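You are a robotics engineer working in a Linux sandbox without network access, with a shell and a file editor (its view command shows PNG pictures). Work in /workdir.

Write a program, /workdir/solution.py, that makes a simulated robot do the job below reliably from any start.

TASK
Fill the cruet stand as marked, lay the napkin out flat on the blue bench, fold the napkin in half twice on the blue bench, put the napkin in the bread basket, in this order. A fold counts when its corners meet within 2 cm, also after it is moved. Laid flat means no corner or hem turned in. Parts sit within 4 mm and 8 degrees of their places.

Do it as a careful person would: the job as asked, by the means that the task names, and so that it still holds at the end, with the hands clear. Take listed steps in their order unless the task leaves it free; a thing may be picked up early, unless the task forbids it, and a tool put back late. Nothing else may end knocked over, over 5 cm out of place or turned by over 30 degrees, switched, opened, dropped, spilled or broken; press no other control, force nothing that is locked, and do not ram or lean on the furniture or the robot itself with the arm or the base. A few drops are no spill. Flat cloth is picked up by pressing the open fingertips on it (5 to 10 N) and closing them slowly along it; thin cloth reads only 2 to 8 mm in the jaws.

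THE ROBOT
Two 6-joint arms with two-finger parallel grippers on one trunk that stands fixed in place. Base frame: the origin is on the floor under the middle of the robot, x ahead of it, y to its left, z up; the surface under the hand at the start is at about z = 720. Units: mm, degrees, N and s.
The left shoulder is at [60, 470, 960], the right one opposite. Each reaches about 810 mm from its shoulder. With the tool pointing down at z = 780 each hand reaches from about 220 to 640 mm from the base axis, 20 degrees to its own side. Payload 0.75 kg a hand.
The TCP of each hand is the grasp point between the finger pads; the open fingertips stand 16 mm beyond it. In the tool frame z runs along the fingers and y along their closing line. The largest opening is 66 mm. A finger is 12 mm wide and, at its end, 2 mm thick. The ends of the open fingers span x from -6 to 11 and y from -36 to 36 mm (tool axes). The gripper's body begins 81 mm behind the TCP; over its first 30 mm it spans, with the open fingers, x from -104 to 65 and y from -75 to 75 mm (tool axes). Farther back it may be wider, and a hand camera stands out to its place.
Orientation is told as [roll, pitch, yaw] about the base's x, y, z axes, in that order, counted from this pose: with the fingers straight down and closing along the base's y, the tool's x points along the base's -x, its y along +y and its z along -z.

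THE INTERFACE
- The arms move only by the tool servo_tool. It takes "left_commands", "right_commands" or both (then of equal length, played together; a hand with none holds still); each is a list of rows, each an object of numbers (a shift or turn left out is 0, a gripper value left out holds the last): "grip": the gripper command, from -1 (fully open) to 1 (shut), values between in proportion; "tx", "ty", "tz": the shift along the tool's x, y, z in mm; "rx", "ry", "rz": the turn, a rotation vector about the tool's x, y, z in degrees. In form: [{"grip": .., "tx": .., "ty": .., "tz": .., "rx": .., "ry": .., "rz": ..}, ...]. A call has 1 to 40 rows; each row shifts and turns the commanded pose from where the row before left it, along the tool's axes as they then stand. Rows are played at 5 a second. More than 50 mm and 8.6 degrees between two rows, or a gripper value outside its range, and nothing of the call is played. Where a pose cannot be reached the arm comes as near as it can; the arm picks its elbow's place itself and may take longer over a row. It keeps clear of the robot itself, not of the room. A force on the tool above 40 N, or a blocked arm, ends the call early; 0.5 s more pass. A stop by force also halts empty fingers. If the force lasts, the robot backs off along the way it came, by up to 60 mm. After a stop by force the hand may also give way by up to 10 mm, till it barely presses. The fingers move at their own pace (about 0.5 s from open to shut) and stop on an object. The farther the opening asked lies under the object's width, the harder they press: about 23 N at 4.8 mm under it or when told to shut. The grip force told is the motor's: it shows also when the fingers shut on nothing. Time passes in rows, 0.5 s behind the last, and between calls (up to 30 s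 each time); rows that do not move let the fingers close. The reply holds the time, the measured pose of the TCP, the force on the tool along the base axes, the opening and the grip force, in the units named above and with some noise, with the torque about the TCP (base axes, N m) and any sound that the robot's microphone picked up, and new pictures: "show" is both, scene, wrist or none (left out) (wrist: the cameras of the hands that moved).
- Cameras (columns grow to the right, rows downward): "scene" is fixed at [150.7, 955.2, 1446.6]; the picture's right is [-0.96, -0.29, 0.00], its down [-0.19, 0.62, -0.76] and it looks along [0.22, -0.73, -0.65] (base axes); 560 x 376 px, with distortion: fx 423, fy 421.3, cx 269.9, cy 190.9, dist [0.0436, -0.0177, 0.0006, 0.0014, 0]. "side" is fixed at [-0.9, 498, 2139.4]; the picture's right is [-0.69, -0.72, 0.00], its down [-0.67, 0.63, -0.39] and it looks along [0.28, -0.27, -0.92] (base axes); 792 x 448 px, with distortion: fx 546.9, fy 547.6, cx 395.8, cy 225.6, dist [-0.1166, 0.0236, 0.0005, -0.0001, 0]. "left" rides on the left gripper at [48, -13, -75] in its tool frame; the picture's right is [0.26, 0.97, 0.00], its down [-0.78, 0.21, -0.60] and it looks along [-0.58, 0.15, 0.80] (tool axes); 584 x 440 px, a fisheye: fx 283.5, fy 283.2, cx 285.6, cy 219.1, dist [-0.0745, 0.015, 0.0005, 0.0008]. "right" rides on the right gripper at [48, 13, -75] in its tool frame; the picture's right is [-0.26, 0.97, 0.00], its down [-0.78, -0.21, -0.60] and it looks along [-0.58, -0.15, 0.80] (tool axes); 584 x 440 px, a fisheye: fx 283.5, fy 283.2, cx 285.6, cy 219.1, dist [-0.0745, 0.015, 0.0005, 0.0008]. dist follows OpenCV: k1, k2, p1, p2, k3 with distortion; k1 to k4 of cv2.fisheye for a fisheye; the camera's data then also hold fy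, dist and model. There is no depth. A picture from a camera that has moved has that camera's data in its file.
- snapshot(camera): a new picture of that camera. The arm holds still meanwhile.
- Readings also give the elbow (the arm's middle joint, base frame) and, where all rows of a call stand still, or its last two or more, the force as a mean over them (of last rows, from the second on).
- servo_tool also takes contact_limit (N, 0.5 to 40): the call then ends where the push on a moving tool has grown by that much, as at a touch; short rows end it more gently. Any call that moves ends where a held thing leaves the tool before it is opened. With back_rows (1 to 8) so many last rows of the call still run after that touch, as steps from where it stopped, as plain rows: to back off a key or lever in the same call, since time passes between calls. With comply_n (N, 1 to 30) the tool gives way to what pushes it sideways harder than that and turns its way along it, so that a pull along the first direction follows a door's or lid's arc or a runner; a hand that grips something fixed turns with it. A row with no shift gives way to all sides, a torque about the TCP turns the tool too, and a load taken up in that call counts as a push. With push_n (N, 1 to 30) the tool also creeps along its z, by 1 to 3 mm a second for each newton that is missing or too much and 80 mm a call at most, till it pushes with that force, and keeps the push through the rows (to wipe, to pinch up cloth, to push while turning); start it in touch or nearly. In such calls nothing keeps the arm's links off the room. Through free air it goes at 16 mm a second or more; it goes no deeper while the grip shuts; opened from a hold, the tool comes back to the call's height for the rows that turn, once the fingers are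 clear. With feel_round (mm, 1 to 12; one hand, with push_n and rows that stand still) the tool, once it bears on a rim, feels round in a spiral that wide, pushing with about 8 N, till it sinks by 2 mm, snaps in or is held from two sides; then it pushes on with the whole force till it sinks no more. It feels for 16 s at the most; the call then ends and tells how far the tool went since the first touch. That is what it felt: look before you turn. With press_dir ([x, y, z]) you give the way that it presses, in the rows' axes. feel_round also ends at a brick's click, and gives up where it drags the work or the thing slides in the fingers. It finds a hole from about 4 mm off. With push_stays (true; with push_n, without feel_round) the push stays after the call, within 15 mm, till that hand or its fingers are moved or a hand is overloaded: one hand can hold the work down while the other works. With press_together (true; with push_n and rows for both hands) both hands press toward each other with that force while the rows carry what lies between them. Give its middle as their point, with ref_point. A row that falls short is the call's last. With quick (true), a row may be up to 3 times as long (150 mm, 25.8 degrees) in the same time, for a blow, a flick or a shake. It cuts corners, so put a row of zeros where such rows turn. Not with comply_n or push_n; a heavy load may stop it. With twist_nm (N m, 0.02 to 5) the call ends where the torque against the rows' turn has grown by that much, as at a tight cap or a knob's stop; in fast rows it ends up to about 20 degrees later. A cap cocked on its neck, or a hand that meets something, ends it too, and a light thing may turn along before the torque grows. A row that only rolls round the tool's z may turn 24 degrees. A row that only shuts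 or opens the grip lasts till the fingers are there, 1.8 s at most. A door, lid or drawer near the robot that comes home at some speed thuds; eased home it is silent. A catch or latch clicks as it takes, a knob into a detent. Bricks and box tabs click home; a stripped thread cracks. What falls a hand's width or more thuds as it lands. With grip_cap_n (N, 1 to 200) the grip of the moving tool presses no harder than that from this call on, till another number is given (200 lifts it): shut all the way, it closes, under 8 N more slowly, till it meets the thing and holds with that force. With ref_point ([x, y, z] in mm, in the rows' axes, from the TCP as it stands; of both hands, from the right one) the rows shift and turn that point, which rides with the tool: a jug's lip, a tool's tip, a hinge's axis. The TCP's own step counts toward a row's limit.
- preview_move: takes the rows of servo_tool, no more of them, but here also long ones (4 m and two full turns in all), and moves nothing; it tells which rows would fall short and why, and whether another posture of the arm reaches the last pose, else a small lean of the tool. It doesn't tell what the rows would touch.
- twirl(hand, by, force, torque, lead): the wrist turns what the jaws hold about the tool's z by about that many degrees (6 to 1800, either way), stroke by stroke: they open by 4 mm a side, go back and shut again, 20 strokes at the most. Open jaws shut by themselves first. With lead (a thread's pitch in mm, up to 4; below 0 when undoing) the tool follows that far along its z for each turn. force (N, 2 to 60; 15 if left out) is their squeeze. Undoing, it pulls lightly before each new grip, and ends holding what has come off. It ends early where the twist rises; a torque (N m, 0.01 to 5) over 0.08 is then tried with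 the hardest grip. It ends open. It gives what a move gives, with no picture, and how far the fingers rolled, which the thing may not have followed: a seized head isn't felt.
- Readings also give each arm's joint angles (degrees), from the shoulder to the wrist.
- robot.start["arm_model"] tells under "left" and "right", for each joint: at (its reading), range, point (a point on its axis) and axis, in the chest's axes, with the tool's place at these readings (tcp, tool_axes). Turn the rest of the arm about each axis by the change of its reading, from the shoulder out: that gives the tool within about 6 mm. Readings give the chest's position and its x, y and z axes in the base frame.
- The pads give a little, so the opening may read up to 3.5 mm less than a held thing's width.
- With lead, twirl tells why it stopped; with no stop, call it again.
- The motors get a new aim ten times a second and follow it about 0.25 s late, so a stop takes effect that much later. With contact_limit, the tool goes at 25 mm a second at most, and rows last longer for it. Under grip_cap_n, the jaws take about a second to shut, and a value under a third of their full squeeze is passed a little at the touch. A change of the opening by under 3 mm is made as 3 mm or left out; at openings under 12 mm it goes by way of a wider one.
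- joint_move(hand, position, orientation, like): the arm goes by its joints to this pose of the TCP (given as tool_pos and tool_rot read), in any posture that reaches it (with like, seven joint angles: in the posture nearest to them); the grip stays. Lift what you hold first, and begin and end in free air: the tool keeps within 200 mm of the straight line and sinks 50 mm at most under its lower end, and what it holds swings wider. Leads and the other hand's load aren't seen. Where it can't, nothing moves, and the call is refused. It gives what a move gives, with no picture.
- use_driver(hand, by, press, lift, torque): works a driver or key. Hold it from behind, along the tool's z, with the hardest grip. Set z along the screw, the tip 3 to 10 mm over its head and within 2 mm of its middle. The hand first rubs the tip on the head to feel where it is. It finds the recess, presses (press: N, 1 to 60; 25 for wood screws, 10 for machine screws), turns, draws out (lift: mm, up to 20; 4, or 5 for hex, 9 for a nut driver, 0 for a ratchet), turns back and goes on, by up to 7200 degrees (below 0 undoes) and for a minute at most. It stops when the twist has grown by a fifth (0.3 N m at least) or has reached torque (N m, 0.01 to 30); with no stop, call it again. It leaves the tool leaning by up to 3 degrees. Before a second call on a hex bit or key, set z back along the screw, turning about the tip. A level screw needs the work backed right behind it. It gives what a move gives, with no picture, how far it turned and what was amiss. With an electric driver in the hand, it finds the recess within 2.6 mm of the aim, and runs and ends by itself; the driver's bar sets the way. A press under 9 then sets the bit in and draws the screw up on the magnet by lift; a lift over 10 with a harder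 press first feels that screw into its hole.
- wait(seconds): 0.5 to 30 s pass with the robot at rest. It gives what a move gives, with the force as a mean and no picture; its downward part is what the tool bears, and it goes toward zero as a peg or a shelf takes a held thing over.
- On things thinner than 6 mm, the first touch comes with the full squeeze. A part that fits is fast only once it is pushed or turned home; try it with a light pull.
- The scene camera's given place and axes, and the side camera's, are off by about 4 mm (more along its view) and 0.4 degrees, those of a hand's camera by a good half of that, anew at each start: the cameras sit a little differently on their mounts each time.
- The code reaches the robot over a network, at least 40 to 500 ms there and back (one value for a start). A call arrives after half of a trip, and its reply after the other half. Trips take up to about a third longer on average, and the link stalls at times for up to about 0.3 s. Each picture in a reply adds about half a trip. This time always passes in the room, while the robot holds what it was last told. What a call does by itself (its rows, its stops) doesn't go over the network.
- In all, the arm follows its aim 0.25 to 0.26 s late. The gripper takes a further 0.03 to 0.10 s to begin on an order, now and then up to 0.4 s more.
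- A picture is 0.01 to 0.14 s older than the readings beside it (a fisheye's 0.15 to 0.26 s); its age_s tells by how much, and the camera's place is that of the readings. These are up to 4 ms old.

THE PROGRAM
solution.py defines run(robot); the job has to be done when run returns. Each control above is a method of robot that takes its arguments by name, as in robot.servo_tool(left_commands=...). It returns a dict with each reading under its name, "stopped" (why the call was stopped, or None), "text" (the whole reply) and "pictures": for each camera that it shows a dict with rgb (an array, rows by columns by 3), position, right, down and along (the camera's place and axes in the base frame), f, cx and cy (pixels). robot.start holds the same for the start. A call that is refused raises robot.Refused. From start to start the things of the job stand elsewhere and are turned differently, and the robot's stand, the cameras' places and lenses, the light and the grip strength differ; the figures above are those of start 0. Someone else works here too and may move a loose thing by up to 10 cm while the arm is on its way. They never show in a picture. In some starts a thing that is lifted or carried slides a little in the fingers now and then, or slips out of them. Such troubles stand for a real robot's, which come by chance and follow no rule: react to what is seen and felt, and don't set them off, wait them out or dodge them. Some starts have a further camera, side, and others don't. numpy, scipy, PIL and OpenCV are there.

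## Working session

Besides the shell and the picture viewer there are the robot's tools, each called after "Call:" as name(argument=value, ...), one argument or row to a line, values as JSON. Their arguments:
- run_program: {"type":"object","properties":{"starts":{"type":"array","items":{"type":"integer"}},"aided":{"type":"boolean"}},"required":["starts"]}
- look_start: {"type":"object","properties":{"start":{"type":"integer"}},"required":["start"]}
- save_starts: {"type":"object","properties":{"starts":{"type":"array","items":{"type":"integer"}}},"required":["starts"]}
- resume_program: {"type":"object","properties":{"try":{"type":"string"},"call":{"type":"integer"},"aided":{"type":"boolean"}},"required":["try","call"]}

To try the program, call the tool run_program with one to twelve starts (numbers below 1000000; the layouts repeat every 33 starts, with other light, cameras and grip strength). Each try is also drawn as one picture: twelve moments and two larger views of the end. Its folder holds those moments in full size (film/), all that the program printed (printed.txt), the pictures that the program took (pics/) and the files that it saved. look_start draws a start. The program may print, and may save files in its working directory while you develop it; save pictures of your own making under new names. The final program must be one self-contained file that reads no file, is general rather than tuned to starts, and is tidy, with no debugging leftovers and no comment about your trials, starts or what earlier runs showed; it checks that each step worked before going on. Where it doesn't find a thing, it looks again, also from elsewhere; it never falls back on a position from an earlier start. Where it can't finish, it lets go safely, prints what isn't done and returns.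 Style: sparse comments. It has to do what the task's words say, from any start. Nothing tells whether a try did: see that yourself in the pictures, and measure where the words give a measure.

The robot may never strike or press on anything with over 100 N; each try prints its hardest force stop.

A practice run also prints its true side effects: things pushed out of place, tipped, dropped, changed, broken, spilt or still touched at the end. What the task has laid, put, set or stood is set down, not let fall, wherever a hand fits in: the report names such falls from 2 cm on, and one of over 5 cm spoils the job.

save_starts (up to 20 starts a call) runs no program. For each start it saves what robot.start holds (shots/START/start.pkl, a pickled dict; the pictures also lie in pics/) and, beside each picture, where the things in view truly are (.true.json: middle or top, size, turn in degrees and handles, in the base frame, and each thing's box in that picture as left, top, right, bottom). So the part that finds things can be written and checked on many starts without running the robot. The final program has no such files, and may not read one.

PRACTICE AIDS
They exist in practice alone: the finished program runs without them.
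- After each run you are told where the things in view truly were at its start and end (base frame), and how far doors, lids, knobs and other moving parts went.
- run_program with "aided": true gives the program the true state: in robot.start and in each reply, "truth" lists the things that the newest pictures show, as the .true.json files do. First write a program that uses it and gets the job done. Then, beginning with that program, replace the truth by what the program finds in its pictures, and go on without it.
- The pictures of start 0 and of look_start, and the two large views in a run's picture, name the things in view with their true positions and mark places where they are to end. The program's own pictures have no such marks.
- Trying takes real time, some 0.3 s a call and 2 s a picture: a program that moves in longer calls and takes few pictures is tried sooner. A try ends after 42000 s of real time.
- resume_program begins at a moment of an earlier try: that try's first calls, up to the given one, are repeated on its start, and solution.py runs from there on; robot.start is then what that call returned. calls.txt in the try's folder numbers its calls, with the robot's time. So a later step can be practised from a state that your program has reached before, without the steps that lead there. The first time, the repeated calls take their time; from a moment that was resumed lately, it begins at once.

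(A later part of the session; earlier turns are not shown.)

```bash
cd /workdir/dev; cat parts/10_base.py parts/50_survey.py
```

```text
"""Fills the cruet stand, spreads the napkin, folds it twice and lays it in the bread basket."""
import contextlib
import functools
import itertools
import re

import cv2
import numpy as np
from scipy import ndimage
from scipy.optimize import least_squares
from scipy.spatial import cKDTree
from scipy.spatial.transform import Rotation

BENCH_Z = 720.0
UP = np.array([0.0, 0.0, 1.0])
SOFTNESS = np.array([0.33, 0.2, 0.15, 0.4, 0.4, 0.4])  # degrees a newton metre
TOOL_DOWN = np.diag([-1.0, 1.0, -1.0])


class Unfinished(Exception):
    """The job cannot be carried on."""


class Mishap(Exception):
    """A move went wrong; the step can be begun again."""


# ---------------------------------------------------------------- geometry

def turn(vector):
    return Rotation.from_rotvec(np.radians(vector)).as_matrix()


def turn_of(matrix):
    return np.degrees(Rotation.from_matrix(matrix).as_rotvec())


def about_z(angle):
    c, s = np.cos(np.radians(angle)), np.sin(np.radians(angle))
    return np.array([[c, -s, 0], [s, c, 0], [0, 0, 1.0]])


def about_y(angle):
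    c, s = np.cos(np.radians(angle)), np.sin(np.radians(angle))
    return np.array([[c, 0, s], [0, 1.0, 0], [-s, 0, c]])


def tool_axes(angles):
    roll, pitch, yaw = angles
    c, s = np.cos(np.radians(roll)), np.sin(np.radians(roll))
    return about_z(yaw) @ about_y(pitch) @ np.array([[1.0, 0, 0], [0, c, -s], [0, s, c]]) @ TOOL_DOWN


def tool_angles(axes):
    return Rotation.from_matrix(axes @ TOOL_DOWN).as_euler("xyz", degrees=True)


def wrap(angle):
    return (angle + 180) % 360 - 180


def norm(vector):
    return np.linalg.norm(vector, axis=-1)


def unit(vector):
    vector = np.asarray(vector, float)
    return vector / (norm(vector)[..., None] + 1e-12)


def heading(vector):
    return np.degrees(np.arctan2(vector[1], vector[0]))


def toward(angle):
    return np.array([np.cos(np.radians(angle)), np.sin(np.radians(angle))])


def at_height(points, z):
    points = np.asarray(points, float)[..., :2]
    return np.concatenate([points, np.full(points.shape[:-1] + (1,), z)], -1)


def raised(pose, height):
    return np.asarray(pose, float) + [0, 0, height, 0, 0, 0]


# ---------------------------------------------------------------- cameras

class View:
    """A picture with its camera's pose; a hand's picture follows that arm's calibration."""

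    def __init__(self, picture, arm=None):
        self.rgb = np.asarray(picture["rgb"])
        self.focal = np.array([picture["f"], picture.get("fy", picture["f"])], float)
        self.middle = np.array([picture["cx"], picture["cy"]], float)
        self.dist = np.array(picture.get("dist", np.zeros(5)), float)
        self.fisheye = picture.get("model") == "fisheye"
        axes = np.array([picture["right"], picture["down"], picture["along"]], float).T
        self.told = np.array(picture["position"], float), Rotation.from_matrix(axes).as_matrix()
        self.arm = arm
        self.position, self.axes = self.told
        if arm:
            self.joints, self.width = arm.joints.copy(), arm.width
            self.told_tool = arm.forward(self.joints)
            self.update()

    def pose_with(self, errors):
        p0, r0 = self.told_tool
        p1, r1 = self.arm.frame(self.joints, errors)
        return (p1 + r1 @ (r0.T @ (self.told[0] - p0) + errors[6:9]),
                r1 @ turn(errors[9:12]) @ r0.T @ self.told[1])

    def update(self):
        if self.arm:
            self.position, self.axes = self.pose_with(self.arm.errors)
            self.tool = self.arm.frame(self.joints)
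        return self

    def project(self, points, pose=None):
        position, axes = pose or (self.position, self.axes)
        local = (np.asarray(points, float) - position) @ axes
        xy, z, k = local[..., :2], local[..., 2:], self.dist
        if self.fisheye:
            radius = norm(xy)[..., None] + 1e-9
            angle = np.minimum(np.arctan2(radius, z), 1.6)
            s = angle ** 2
            flat = xy / radius * angle * (1 + s * (k[0] + s * (k[1] + s * (k[2] + s * k[3]))))
        else:
            xy = np.clip(xy / np.maximum(z, 1), -1.6, 1.6)
            s = np.sum(xy ** 2, -1, keepdims=True)
            flat = (xy * (1 + s * (k[0] + s * (k[1] + s * k[4])))
                    + 2 * xy.prod(-1, keepdims=True) * k[[2, 3]] + (s + 2 * xy ** 2) * k[[3, 2]])
        return flat * self.focal + self.middle

    def rays(self, pixels):
        flat = (np.asarray(pixels, float) - self.middle) / self.focal
        k, seen = self.dist, norm(flat)[..., None] + 1e-9
        true = seen
        for _ in range(8):
            s = true ** 2
            true = seen / (1 + s * (k[0] + s * (k[1] + (s * (k[2] + s * k[3]) if self.fisheye else 0))))
        angle = true if self.fisheye else np.arctan(true)
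        return np.concatenate([flat / seen * np.sin(angle), np.cos(angle)], -1) @ self.axes.T

    def on_plane(self, pixels, z):
        rays = self.rays(pixels)
        return self.position + rays * ((z - self.position[2]) / np.minimum(rays[..., 2:], -1e-3))


def sample(image, pixels, border=0):
    grid = np.asarray(pixels, np.float32)
    shape = grid.shape[:-1]
    count = int(np.prod(shape))
    flat = np.zeros((-(-count // 1024) * 1024, 2), np.float32)
    flat[:count] = grid.reshape(-1, 2)
    values = cv2.remap(image, flat.reshape(-1, 1024, 2), None, cv2.INTER_LINEAR, borderValue=(border,) * 4)
    return values.reshape((-1,) + image.shape[2:])[:count].reshape(shape + image.shape[2:])


def disc(radius):
    return cv2.getStructuringElement(cv2.MORPH_ELLIPSE, (2 * int(radius) + 1,) * 2)


class Grid:
    """A level raster: rows run along x, columns along y."""

    def __init__(self, low, high, step):
        self.low, self.step = np.array(low, float), step
        self.shape = tuple(np.ceil((np.array(high) - self.low) / step).astype(int))
        self.points = self.point(np.stack(np.indices(self.shape), -1))

    def point(self, cell):
        return self.low + np.asarray(cell) * self.step

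    def cell(self, point):
        return (np.asarray(point)[..., :2] - self.low) / self.step

    def read(self, image, points, border=0):
        return sample(image, self.cell(points)[..., ::-1], border)


# ---------------------------------------------------------------- arms

class Arm:
    """Poses are true ones, as [x, y, z, roll, pitch, yaw] with the yaw not wrapped."""

    def __init__(self, start, name):
        self.name, self.side = name, 1 if name == "left" else -1
        model, used = start["arm_model"][name], [0, 1, 3, 4, 5, 6]
        points = np.array(model["point"])[used] + start["chest position"]
        self.shoulder = points[1]
        self.upper, self.fore = norm(points[2] - points[1]), norm(points[4] - points[2])
        self.hand = norm(np.array(model["tcp"]) + start["chest position"] - points[4])
        self.crank = np.degrees(np.arccos(self.fore / self.upper))
        self.limits = np.array(model["range"])[used]
        self.errors = np.zeros(15)  # joint zeros, the camera's shift and turn on its mount, the shoulder's shift
        self.grip = -1.0
        self.read(start)
        self.command = self.joints - self.lag(self.joints)[0]
        self.goal = self.pose()

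    def read(self, reply):
        self.force = np.array(reply[self.name + "_force"], float)
        self.width = reply[self.name + "_grip_width"]
        told = np.array(reply[self.name + "_joint angles"], float)[[0, 1, 3, 4, 5, 6]]
        fine = self.inverse(np.array(reply[self.name + "_tool_pos"]),
                            tool_axes(reply[self.name + "_tool_rot"]), told)[0]
        self.joints = fine if np.abs(fine - told).max() < 0.5 else told

    def forward(self, q):
        base = about_z(-self.side * q[0])
        fore = base @ about_y(q[1] + q[2])
        axes = fore @ about_z(-self.side * q[3]) @ about_y(q[4]) @ about_z(-self.side * q[5])
        elbow = self.shoulder + self.upper * (base @ about_y(q[1] + self.crank))[:, 2]
        return elbow + self.fore * fore[:, 2] + self.hand * axes[:, 2], axes

    def inverse(self, position, axes, near):
        """Joint angles for a pose, and how many degrees the elbow is from being stretched."""
        wrist = position - self.hand * axes[:, 2] - self.shoulder
        span, azimuth = norm(wrist), heading(wrist)
        cosine = (span ** 2 - self.upper ** 2 - self.fore ** 2) / (2 * self.upper * self.fore)
        bend = np.arccos(np.clip(cosine, -1, 1))
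        lift = np.degrees(np.arctan2(norm(wrist[:2]), wrist[2])
                          - np.arctan2(self.fore * np.sin(bend), self.upper + self.fore * np.cos(bend)))
        bend = np.degrees(bend)
        rest = (about_z(azimuth) @ about_y(lift + bend)).T @ axes
        first, last = heading(rest[:, 2]), heading([-rest[2, 0], rest[2, 1]])
        middle = np.degrees(np.arccos(np.clip(rest[2, 2], -1, 1)))
        options = np.array([[-self.side * azimuth, lift - self.crank, bend + self.crank,
                             -self.side * (first + flip), middle * (1 - flip / 90), -self.side * (last + flip)]
                            for flip in (0, 180)])
        options = near + wrap(options - near)
        q = options[np.argmin(np.abs(options - near)[:, 3:].sum(1))]
        return q, bend - 10 if cosine < 1 else -10 - 100 * (cosine - 1)

    def posture(self, pose, most_twist=100):
        """The usual joint angles for a pose, with the wrist bent downward and its roll told by the yaw."""
        roll = self.side * (pose[5] - heading(pose[:2] - self.shoulder[:2]))
        q, spare = self.solve(pose, np.array([0, 0, 90, 0, 80, roll]))
        if wrap(q[4]) < 0 or abs(q[3]) > 60:
            twist = wrap(q[3] + 180 * (wrap(q[4]) < 0))
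            q, spare = self.solve(pose, np.array([0, 0, 90, twist, 60, roll - twist]))
        return q, min(spare, q[4] - 12, most_twist - abs(q[3]))

    def frame(self, joints=None, errors=None):
        errors = self.errors if errors is None else errors
        position, axes = self.forward((self.joints if joints is None else joints) + errors[:6])
        return position + errors[12:], axes

    def solve(self, pose, near):
        """The readings at which the tool truly has this pose, and how many degrees the joints have to spare."""
        q, spare = self.inverse(pose[:3] - self.errors[12:], tool_axes(pose[3:]), near + self.errors[:6])
        # a stretched elbow may come back bent the wrong way
        q = q - self.errors[:6] + max(0, self.crank + 12 - q[2]) * np.array([0, -0.5, 1, 0, -0.5, 0])
        return q, min(spare, (q - self.limits[:, 0]).min(), (self.limits[:, 1] - q).min(), q[2] - self.crank - 10)

    def pose(self, joints=None):
        joints = self.joints if joints is None else joints
        position, axes = self.frame(joints)
        angles = tool_angles(axes)
        expected = self.side * (joints[5] - joints[0])
        angles[2] = expected + wrap(angles[2] - expected)
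        return np.r_[position, angles]

    def lag(self, q):
        """How far the soft joints sag from their command, and how far friction lets them trail it."""
        sines = np.sin(np.radians([q[1] + self.crank, q[1] + q[2], q[1] + q[2] + q[4]]))
        elbow = 3.0 * sines[1] + 0.65 * sines[2]
        shoulder = 5.4 * sines[0] + elbow
        return (np.array([0, 0.2 * shoulder, 0.12 * elbow, 0, 0, 0]),
                np.array([0.18, 0.5 + 0.11 * abs(shoulder), 0.45, 0.15, 0.25, 0.18]))

    def give(self, force):
        """How far a force on the fingers shifts and turns the tool."""
        here, axes = self.frame()
        slopes = np.array([self.frame(self.joints + step)[0] - here for step in np.eye(6)])
        there, bent = self.frame(self.joints + SOFTNESS * (slopes @ force) * 0.0573)
        return np.r_[there - here, wrap(tool_angles(bent) - tool_angles(axes))]

    def drag(self):
        """Where each joint stands in its friction band: 1 when it is being drawn upward, -1 downward."""
        sag, friction = self.lag(self.joints)
        return (self.command + sag - self.joints) / friction

    def assume(self, drag):
        sag, friction = self.lag(self.joints)
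        self.command = self.joints - sag + drag * friction

    def rows(self, poses, grips):
        """Servo rows that lead through the poses; with each, its joint command and how the joints then move."""
        q, drag = self.joints, np.clip(self.drag(), -1, 1)
        position, axes = self.forward(self.command)
        rows, states, run = [], [], np.zeros(6)
        for pose, grip in zip(poses, grips):
            step = self.solve(pose, q)[0] - q
            q, drag = q + step, np.clip(drag + step / 0.06, -1, 1)
            run = np.where(run * step > 0, run, 0) + step
            sag, friction = self.lag(q)
            aim, aim_axes = self.forward(q - sag + drag * friction)
            shift, twist = axes.T @ (aim - position), turn_of(axes.T @ aim_axes)
            shift, twist = shift * min(1, 49.5 / (norm(shift) + 1e-9)), twist * min(1, 8.5 / (norm(twist) + 1e-9))
            position, axes = position + axes @ shift, axes @ turn(twist)
            rows.append(dict(zip(("tx", "ty", "tz", "rx", "ry", "rz", "grip"), map(float, [*shift, *twist, grip]))))
            states.append((self.inverse(position, axes, q)[0], run))
        return rows, states


def grip_for(width):
    return float(np.clip(1 - width / 33.0, -1, 1))


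class Rig:
    def __init__(self, robot):
        self.robot = robot
        self.left, self.right = Arm(robot.start, "left"), Arm(robot.start, "right")
        self.arms = [self.left, self.right]
        self.fixed = [name for name in ("side", "scene") if name in robot.start["pictures"]]
        self.rested = True

    def other(self, arm):
        return self.right if arm is self.left else self.left

    def note(self, reply):
        self.reply, self.rested = reply, False
        for arm in self.arms:
            arm.read(reply)
        return reply["stopped"]

    def play(self, paths, grips=None, pressing=False, **options):
        """Plays equally long lists of poses, one a row; returns why it was stopped, or None."""
        first, count = 0, len(next(iter(paths.values())))
        grips = {arm: np.broadcast_to((grips or {}).get(arm, arm.grip), count) for arm in paths}
        while first < count:
            last = first + int(np.ceil((count - first) / np.ceil((count - first) / 40)))
            commands, states = {}, {}
            for arm, path in paths.items():
                commands[arm.name + "_commands"], states[arm] = arm.rows(path[first:last], grips[arm][first:last])
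            stopped = self.note(self.robot.servo_tool(**commands, **options))
            cut = re.search(r"(?:the arm can:|stopped in) row (\d+)", self.reply["text"])
            if cut:
                last = min(last, first + max(1, int(cut[1])))
            for arm, path in paths.items():
                (arm.command, run), arm.goal = states[arm][last - first - 1], np.array(path[last - 1])
                arm.grip = float(grips[arm][last - 1])
                if stopped or cut and norm(arm.pose()[:3] - arm.goal[:3]) > 12:
                    arm.command, arm.goal = arm.joints - arm.lag(arm.joints)[0], arm.pose()
                elif not pressing:
                    known = np.where(np.abs(run) > 1, np.sign(run), 0)
                    arm.assume(np.clip(arm.drag(), np.where(known > 0, 0.8, -1.2), np.where(known < 0, -0.8, 1.2)))
            # bunched cloth that settles in the jaws is told as lost
            if stopped and not ("left the tool" in stopped and all(1 < arm.width < 12 for arm in paths)):
                return stopped
            if any(norm(arm.goal[:3] - path[last - 1][:3]) > 60 for arm, path in paths.items()):
                return "out of reach"
            first = last
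        return None

    def move(self, routes, speed=170, grips=None, **options):
        """Moves the arms together along straight lines through their waypoints."""
        routes = {arm: np.vstack([arm.goal, np.atleast_2d(route)]) for arm, route in routes.items()}
        paths = {arm: [] for arm in routes}
        for leg in range(len(next(iter(routes.values()))) - 1):
            steps = np.array([route[leg + 1] - route[leg] for route in routes.values()])
            count = int(max(norm(steps[:, :3]).max() / (speed / 5), norm(steps[:, 3:]).max() / 7)) + 1
            for (arm, route), step in zip(routes.items(), steps):
                paths[arm] += [route[leg] + step * (k + 1) / count for k in range(count)]
        return self.play(paths, grips, **options)

    def travel(self, routes, speed=170, grips=None):
        stopped = self.move(routes, speed, grips)
        if stopped:
            raise Mishap("an arm was stopped on its way: " + stopped)

    def settle(self, arms, within=1.0, tries=4):
        for _ in range(tries):
            off = [arm for arm in arms if norm(arm.pose()[:3] - arm.goal[:3]) > within]
            if not off:
                break
            self.play({arm: [arm.goal] for arm in off})

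    def set_grip(self, grips, rows=2, **options):
        commands = {}
        for arm, grip in grips.items():
            commands[arm.name + "_commands"] = [{"grip": float(g)} for g in np.linspace(arm.grip, grip, rows + 1)[1:]]
            arm.grip = grip
        return self.note(self.robot.servo_tool(**commands, **options))

    def wait(self, seconds):
        self.note(self.robot.wait(seconds=seconds))
        self.rested = True

    def look(self, camera):
        arm = camera if isinstance(camera, Arm) else None
        if arm and not self.rested:
            self.wait(0.5)
        name = arm.name if arm else camera
        return View(self.robot.snapshot(camera=name)["pictures"][name], arm)


# ---------------------------------------------------------------- looking around

def camera_on_tool(arm):
    """The hand camera's place, and the middle of its free field of view, in the tool frame."""
    return np.array([48.0, -13.0 * arm.side, -75.0]), unit([-0.2, 0.05 * arm.side, 0.98])


def viewpoint(arm, target, yaw, slant, distance):
    """The pose from which the hand's camera sees the target along a ray that leans toward yaw."""
    place, ray = camera_on_tool(arm)
    angles = np.array([0.0, 11.5 - slant, yaw])
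    return np.r_[np.asarray(target) - tool_axes(angles) @ (place + distance * ray), angles]


def aimed(arm, wrist, target, roll):
    """The pose with the wrist at this point and the camera on the target, rolled about its line of sight."""
    place, axes = camera_on_tool(arm)[0] + [0, 0, arm.hand], TOOL_DOWN
    for _ in range(8):
        line = unit(target - wrist - axes @ place)
        yaw = heading((target - wrist)[:2])
        level = about_z(yaw) @ about_y(11.5 - np.degrees(np.arctan2(line[:2] @ toward(yaw), -line[2])))
        axes = turn(roll * line) @ level @ TOOL_DOWN
    return np.r_[wrist + arm.hand * axes[:, 2], tool_angles(axes)]


def in_reach(arm, poses, spare=8):
    return all(arm.posture(pose)[1] > spare for pose in np.atleast_2d(poses))


class Survey:
    """Finds the things and calibrates the arms on the stand."""

    def __init__(self, rig):
        self.rig, self.calibration = rig, Calibration(rig.arms)
        self.room = Room(self.calibration)

    def parking(self, arm):
        return np.array([380, arm.side * 520, 1080, 0, 0, 0.0])

    def go(self, arm, pose, width=None, floor=930):
        """To a pose by a way that leads over everything on the bench."""
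        route = [pose]
        if arm.goal[2] < floor - 5:
            route.insert(0, within_reach(arm, raised(arm.goal, floor - arm.goal[2]), 3))
        if pose[2] < floor - 5:
            route.insert(-1, within_reach(arm, raised(pose, floor - pose[2]), 3))
        self.rig.travel({arm: route}, 220, width and {arm: grip_for(width)})

    def park(self, arm):
        self.go(arm, self.parking(arm))

    def see(self, arm, pose):
        self.go(arm, pose, 66, 910)
        return self.rig.look(arm)

    def see_stand(self, view, around=None):
        around = self.room.stand if around is None else around
        sighting = sight_stand(view, around, self.room.hidden(view, stand=around))
        if sighting:
            self.calibration.add(sighting)
        return sighting

    def find_stand(self, around=None):
        left, around = self.rig.left, self.room.stand if around is None else around
        places = [(320, 330), (320, 130), (320, 530), (500, 330), (500, 130), (500, 530)]
        for x, y in ([] if around is None else [np.maximum(around[:2], (300, 0))]) + places:
            view = self.see(left, within_reach(left, viewpoint(left, [x, y, STAND_TOP], 0, 11.5 + (x - 320) / 12, 400)))
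            if self.see_stand(view, around):
                return view
        raise Unfinished("the cruet stand was not found")

    def calibrate(self, arm, poses, wanted):
        """Sees the stand in several postures."""
        views, seen = [], 0
        for pose in poses:
            if seen < wanted and in_reach(arm, pose, 8):
                views.append(self.see(arm, pose))
                seen += self.see_stand(views[-1]) is not None
        if seen < 4:
            raise Unfinished("the %s hand could not see the cruet stand" % arm.name)
        return views

    def middle(self):
        return on_stand(self.calibration.stand, np.zeros(3))

    def near_poses(self, arm):
        for yaw, slant, distance in [(80, 30, 300), (140, 15, 280), (20, 0, 270), (-60, 35, 320), (-120, 25, 300),
                                     (-170, 35, 380), (-90, 5, 270), (-30, 20, 300), (40, 20, 300)]:
            options = [viewpoint(arm, self.middle(), yaw, slant + more, distance + farther)
                       for farther in range(0, 301, 30) for more in (0, 8, 16, 24, -10)]
            yield from [pose for pose in options if in_reach(arm, pose, 15) and pose[2] > 915 and pose[0] > 215][:1]

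    def far_poses(self, arm):
        for azimuth, radius, z, roll in [(62, 540, 1130, 0), (68, 560, 1080, 40), (52, 560, 1090, 30),
                                         (45, 550, 1080, -25), (55, 500, 1170, -45), (66, 560, 1070, -30),
                                         (66, 500, 1200, 20), (56, 570, 1060, 0), (60, 530, 1140, 45)]:
            wrist = np.r_[arm.shoulder[:2] + radius * toward(azimuth), z]
            yield aimed(arm, wrist, self.middle(), roll)

    def overview(self, arm, target):
        line = target[:2] - arm.shoulder[:2]
        radius = np.clip(norm(line) - 200, 220, 510)
        wrist = arm.shoulder + np.r_[radius * unit(line), min(330, np.sqrt(580 ** 2 - radius ** 2))]
        return aimed(arm, wrist, at_height(arm.shoulder[:2] + max(norm(line) - 50, radius + 30) * unit(line), BENCH_Z), 0)

    def sweep(self, shift=0):
        """Pictures of the bench around the stand."""
        left, views = self.rig.left, []
        for x, across, yaw in [(400, 160, 30), (560, 130, 0), (620, -130, -15), (450, -170, -45)]:
            target = [x - shift / 2, self.room.stand[1] + across + np.sign(across) * shift, BENCH_Z]
            pose = viewpoint(left, target, yaw + shift / 4, 28, 400)
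            views.append(self.see(left, within_reach(left, np.r_[max(pose[0], 290), pose[1:]])))
        return views

    def see_basket(self):
        right, room = self.rig.right, self.room
        views = []
        for target in ([] if room.basket is None else [room.basket[:2]]) + [
                np.array([x, room.stand[1] + across]) for x, across in ((380, -580), (420, -440), (360, -720))]:
            views.append(self.see(right, self.overview(right, target)))
            found = find_basket(views[-2:], target)
            if found is not None:
                room.basket = found
                return views
        raise Unfinished("the bread basket was not found")

    def begin(self):
        """Calibrates both arms and finds the stand, the ledge and the basket; returns the left hand's pictures."""
        (left, right), room = self.rig.arms, self.room
        self.park(right)
        views = [self.find_stand()]
        views += self.calibrate(left, self.near_poses(left), 7)
        for _ in range(3):
            places = len(self.calibration.places)
            self.park(left)
            self.calibrate(right, self.far_poses(right), 6)
            self.park(right)
            views.append(self.find_stand())
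            if len(self.calibration.places) == places:
                break
            self.calibration.forget(right)
        views = [view.update() for view in views]
        for shift in (0, 80):
            views += self.sweep(shift)
            room.ledge = room.ledge or find_ledge(views[-4:] + self.see_basket())
            if room.ledge:
                self.park(right)
                return views
        raise Unfinished("the end of the bench was not found")


def within_reach(arm, pose, spare=10):
    """The pose, drawn toward the shoulder as far as needed."""
    inward = np.r_[unit(arm.shoulder[:2] - pose[:2]), np.zeros(4)]
    for back in range(0, 300, 10):
        if in_reach(arm, pose + back * inward, spare):
            return pose + back * inward
    return pose
```

```bash
cd /workdir/dev; for f in parts/*.py; do b=$(basename $f); cmp -s $f parts_102/$b || echo DIFF $b; done; sed -n 1,200p parts_102/75_scoop.py
```

```text
DIFF 70_cloth.py
DIFF 75_scoop.py


# ---------------------------------------------------------------- taking several layers by their faces

SLOPE, SKEW, FLIP = 38.0, 18.0, 158.0
GAPE = 40.0
DEEP, DEEPER, FROM_END = 24.0, 38.0, 32.0
HELD, BY_CREASE = 22.0, 74.0
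ENTRY = [(1, -6, 0.5), (2, 0, 0.5), (3, 6, 0.5), (4, 13, 2), (6, DEEP, 6)]  # toward the corner, inward, up
LIFTED, LANDED = (55, DEEP, 68), (29, 19, 10)


def sloped(arm, tip, way, slope, flip=0, width=0):
    """The pose that slopes down along a heading, rolled about its axis, with its lower fingertip at a point."""
    yaw = way + 90 * arm.side
    axes = tool_axes([arm.side * (slope - 90), 0, yaw]) @ about_z(-arm.side * flip)
    return tipped(tip + width / 2 * axes[:, 1] * np.sign(axes[2, 1]), axes, yaw + arm.side * flip)


class Scoop:
    """An edge that a hand takes from outside; along leads from a corner along it."""

    def __init__(self, arm, corner, along, middle, roll=0):
        self.arm, self.corner, self.along, self.roll = arm, corner, unit(along), roll
        across = toward(heading(along) + 90)
        self.inward = across * np.sign(across @ (middle - corner))
        self.way = heading(self.inward - np.tan(np.radians(SKEW)) * self.along)

    def point(self, along, inside, height):
        return at_height(self.corner + along * self.along + inside * self.inward, BENCH_Z + height)

    def pose(self, along, inside, height, width=0, flip=0, slope=SLOPE):
        return sloped(self.arm, self.point(along, inside, height), self.way, slope, self.roll + flip, width)

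    def biting(self, along):
        return sloped(self.arm, self.point(along, 23, 7), heading(self.inward), 54, -90)

    def peeling(self, back, height, slope=SLOPE, hanging=48):
        """The pose that holds the corner over a point of the diagonal; high up, the cloth hangs flat from it."""
        diagonal = unit(self.along + self.inward)
        low = self.pose(0, 0, 0, slope=slope)
        high = sloped(self.arm, UP, heading(self.inward - self.along), hanging, -90)
        first, last = tool_axes(low[3:]), tool_axes(high[3:])
        axes = turn(np.clip((height - 16) / 80, 0, 1) * turn_of(last @ first.T)) @ first
        return tipped(self.point(HELD, DEEPER, height) + np.r_[back * diagonal, 0], axes, low[5] - 30 * self.arm.side)

    def hem(self, view, places):
        """How high the cloth's lower edge appears at places along this side."""
        heights = np.arange(-14, 26, 0.5)
        points = self.point(0, 2, 0) + places[:, None, None] * np.r_[self.along, 0] + heights[:, None] * UP
        rgb = sample(smooth(view, 0.8), view.project(points))
        warm = hues(rgb)[1]
        middle = (np.median(warm[:, :6]) + np.percentile(warm[:, -12:][warm[:, -12:] > np.median(warm[:, :6]) + 0.06], 15)) / 2
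        cloth = rgb[..., 0] - rgb[..., 2] > middle * (rgb[..., 0] + rgb[..., 2]) + 6
        cloth = ndimage.binary_opening(cloth, np.ones((1, 3)))
        return np.where(cloth.any(1), heights[cloth.argmax(1)], np.nan)

    def tunnel(self, view, nominal):
        """The place along this side where a finger finds the most room under the cloth, and that room."""
        places = np.arange(nominal - 55, nominal + 56.0)
        edge = self.hem(view, places)
        known = np.flatnonzero(~np.isnan(edge))
        if len(known) < 60:
            return nominal, 0
        first = known[0] + np.argmin(edge[known[0]:known[0] + 12]) if known[0] or edge[0] > 15 else 0
        edge = ndimage.median_filter(np.interp(places, places[known], edge[known]), 3)[first:]
        rise = edge - ndimage.grey_opening(edge, 61, mode="nearest")
        room = ndimage.minimum_filter1d(rise, 11, mode="constant")
        best = np.argmax(room - 0.08 * np.abs(places[first:] - nominal))
        return places[first + best], room[best]

    def height(self):
        pose = self.arm.pose()
        return tip_of(pose)[2] - self.arm.width / 2 * abs(tool_axes(pose[3:])[2, 1]) - BENCH_Z


class Folder:
    def __init__(self, hands):
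        self.hands, self.rig, self.survey, self.room = hands, hands.rig, hands.survey, hands.room

    def together(self, scoops, route, speed, width=None, **options):
        grips = None if width is None else {scoop.arm: grip_for(width) for scoop in scoops}
        if self.rig.move({scoop.arm: route(scoop) for scoop in scoops}, speed, grips, **options):
            raise Mishap("the napkin could not be carried")

    def jaws(self, scoops, pose, first, last):
        """Opens or shuts the jaws while the lower finger stays."""
        widths = np.r_[np.linspace(first, last, int(abs(last - first) / 7) + 2)[1:], last]
        self.rig.play({scoop.arm: [pose(scoop, width) for width in widths] for scoop in scoops},
                      {scoop.arm: [grip_for(width) for width in widths] for scoop in scoops})

    def hump(self, scoops, along=37, width=18):
        """Raises a hump in two layers by friction."""
        self.together(scoops, lambda s: [raised(s.biting(along), 200) + [20, 40 * s.arm.side, 0, 0, 0, 0],
                                         raised(s.biting(along), 60)], 220, 46)
        self.together(scoops, lambda s: [raised(s.biting(along), 12)], 90)
        self.hands.bite({s.arm: s.biting(along) for s in scoops}, {s.arm: s.along for s in scoops}, width, 9)
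        self.debug("bitten")
        self.together(scoops, lambda s: [raised(s.arm.goal, 3)], 40)
        self.rig.set_grip({s.arm: grip_for(GAPE) for s in scoops}, 4)
        self.together(scoops, lambda s: [raised(s.arm.goal, 35)], 120)

    def feel_bench(self, scoops, along):
        """Sets the lower fingers down beside the cloth; returns the heights at which they touch."""
        self.together(scoops, lambda s: [s.pose(along, -14, 20, GAPE), s.pose(along, -14, 5, GAPE)], 120, GAPE)
        self.rig.settle([scoop.arm for scoop in scoops], 1.5, 3)
        self.together(scoops, lambda s: [s.pose(along, -14, -4, GAPE)], 20, pressing=True)
        return {scoop: scoop.height() for scoop in scoops}

    def slide_in(self, floors, places, steps):
        """Leads the lower fingers under the cloth, just clear of the bench."""
        for back, inside, height in [(0, -14, 3), (0, -12, 1)] + steps:
            self.together(floors, lambda s: [s.pose(places[s] - back, inside, floors[s] + height, GAPE)], 40, pressing=True)

    def clamp(self, scoops, along, inside=DEEP):
        self.together(scoops, lambda s: [s.pose(along, inside, 16, GAPE)], 50)
        self.rig.settle([scoop.arm for scoop in scoops], 2, 2)
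        self.jaws(scoops, lambda s, width: s.pose(along, inside, 16, width), GAPE, 0)
        print("clamp", [scoop.arm.width for scoop in scoops])  # dev

    def take_end(self, creased, open_):
        """Clamps both corners of the strip's end, one under its crease and one through a hump."""
        scoops, nominal = [creased, open_], 46
        self.together([creased], lambda s: [s.pose(nominal, -60, 200, 0, -45, 46)], 220, GAPE)
        self.hump([open_])
        self.together(scoops, lambda s: [s.pose(nominal, -5, 65, 0, -45, 46)], 120)
        floors = self.feel_bench(scoops, nominal)
        self.debug("before%d" % nominal, scoops)  # dev
        place, room = open_.tunnel(self.rig.look(open_.arm), nominal)
        print("tunnels", place, room)  # dev
        if room < 2.5 or abs(place - nominal) > 24:
            self.together(scoops, lambda s: [s.pose(nominal, -18, 20, GAPE), s.pose(nominal, -20, 70, 0, -45, 46)], 120)
            return False
        self.slide_in(floors, {creased: FROM_END + 8, open_: place + 2}, ENTRY)
        self.clamp(scoops, FROM_END)
        self.debug("clamped", scoops)  # dev
        return True

    def take_stack(self, crease, hems, length):
        """One hand lifts the crease; the other gets under all layers there and slides on to the loose corners."""
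        entry, gape = length - 62, 48
        self.together([crease], lambda s: [s.pose(BY_CREASE, -30, 195, GAPE), s.pose(BY_CREASE, -20, 65, GAPE)], 200, GAPE)
        self.together([hems], lambda s: [s.pose(entry, -40, 195, GAPE), s.pose(entry, -25, 65, GAPE)], 200, GAPE)
        self.slide_in(self.feel_bench([crease], BY_CREASE), {crease: BY_CREASE + 3}, ENTRY[:3] + [(3, 10, 2)])
        self.clamp([crease], BY_CREASE, 15)
        self.debug("crease", [crease])  # dev
        self.together([crease], lambda s: [s.pose(BY_CREASE, 20, 32), s.pose(BY_CREASE - 3, 30, 52)], 50)
        floor = self.feel_bench([hems], entry)[hems]
        print("hem", hems.hem(self.rig.look(hems.arm), np.arange(entry - 40, entry + 20, 8.0)))  # dev
        self.debug("raised", [hems])  # dev
        self.together([hems], lambda s: [s.pose(entry, -14, floor + 3, gape)], 40, gape)
        self.together([hems], lambda s: [s.pose(entry, 20, floor + 2, gape), s.pose(entry - 6, DEEPER, 6, gape)], 40)
        self.debug("under", [hems])  # dev
        self.jaws([hems], lambda s, width: s.pose(entry - 6, DEEPER, 8, width), gape, 9)
        self.together([crease], lambda s: [s.pose(BY_CREASE, 20, 32)], 50)
        self.debug("narrow", [hems])  # dev
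        self.together([hems], lambda s: [s.pose(HELD, DEEPER, 10, 9)], 40)
        self.together([crease], lambda s: [s.pose(BY_CREASE, 14, 12)], 50)
        self.rig.settle([hems.arm], 2, 2)
        self.jaws([hems], lambda s, width: s.pose(HELD, DEEPER, 10, width), 9, 0)
        print("clamp", hems.arm.width)  # dev
        self.debug("clamped", [hems])  # dev
        self.jaws([crease], lambda s, width: s.pose(BY_CREASE, 14, 9, width), 0, 20)
        self.together([crease], lambda s: [s.pose(BY_CREASE, -14, 9, 20), s.pose(BY_CREASE, -25, 70, 20),
                                           s.pose(BY_CREASE + 60, -25, 200, 20)], 70)
        self.survey.park(crease.arm)

    def give_back(self, scoops, grasp):
        """Lays lifted corners down where they were."""
        self.together(scoops, lambda s: [s.pose(grasp + 4, DEEP, 22), s.pose(grasp - 6, DEEP, 9)], 60)
        self.jaws(scoops, lambda s, width: s.pose(grasp - 6, DEEP, 9, width), 0, 20)
        self.together(scoops, lambda s: [s.pose(grasp - 6, -14, 9, 20), s.pose(grasp, -25, 70, 20)], 60)

    def withdraw(self, scoops, flip=0):
        self.together(scoops, lambda s: [s.pose(along, -40, 200, 16, flip * share) for along, share
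                                         in zip(range(70, 151, 20), np.linspace(1, 0, 5))], 200)

    def left_behind(self, scoop):
        """How much cloth still lies under a lifted corner."""
        view = self.rig.look(scoop.arm)
        points = [scoop.point(along, inside, 2) for along in range(12, 41, 2) for inside in range(10, 37, 2)]
        return np.mean(hues(sample(smooth(view, 1), view.project(points)))[1] > 0)

    def arc(self, start, end, share):
        """A pose on the way of a corner that is turned over onto another."""
        ahead, high = (1 - np.cos(np.pi * share)) / 2, np.sin(np.pi * share)
        first, last = start.point(FROM_END, DEEP, 16), end.point(*LANDED)
        return sloped(start.arm, first + ahead * (last - first) + 95 * high * UP,
                      start.way + share * wrap(end.way - start.way), SLOPE + 5 * share - 15 * high, FLIP * share)

    def fold_over(self, napkin):
        """Turns the near end of the strip over onto its far end; tells whether it got hold of both layers."""
        rig = self.rig
        far_left, near_left, near_right, far_right = napkin.upright
        sides = (rig.left, near_left, far_left), (rig.right, near_right, far_right)
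        ends = {Scoop(arm, near, far - near, napkin.middle): Scoop(arm, far, near - far, napkin.middle)
                for arm, near, far in sides}
        if not self.take_end(*ends):
            self.withdraw(ends)
            return False
```

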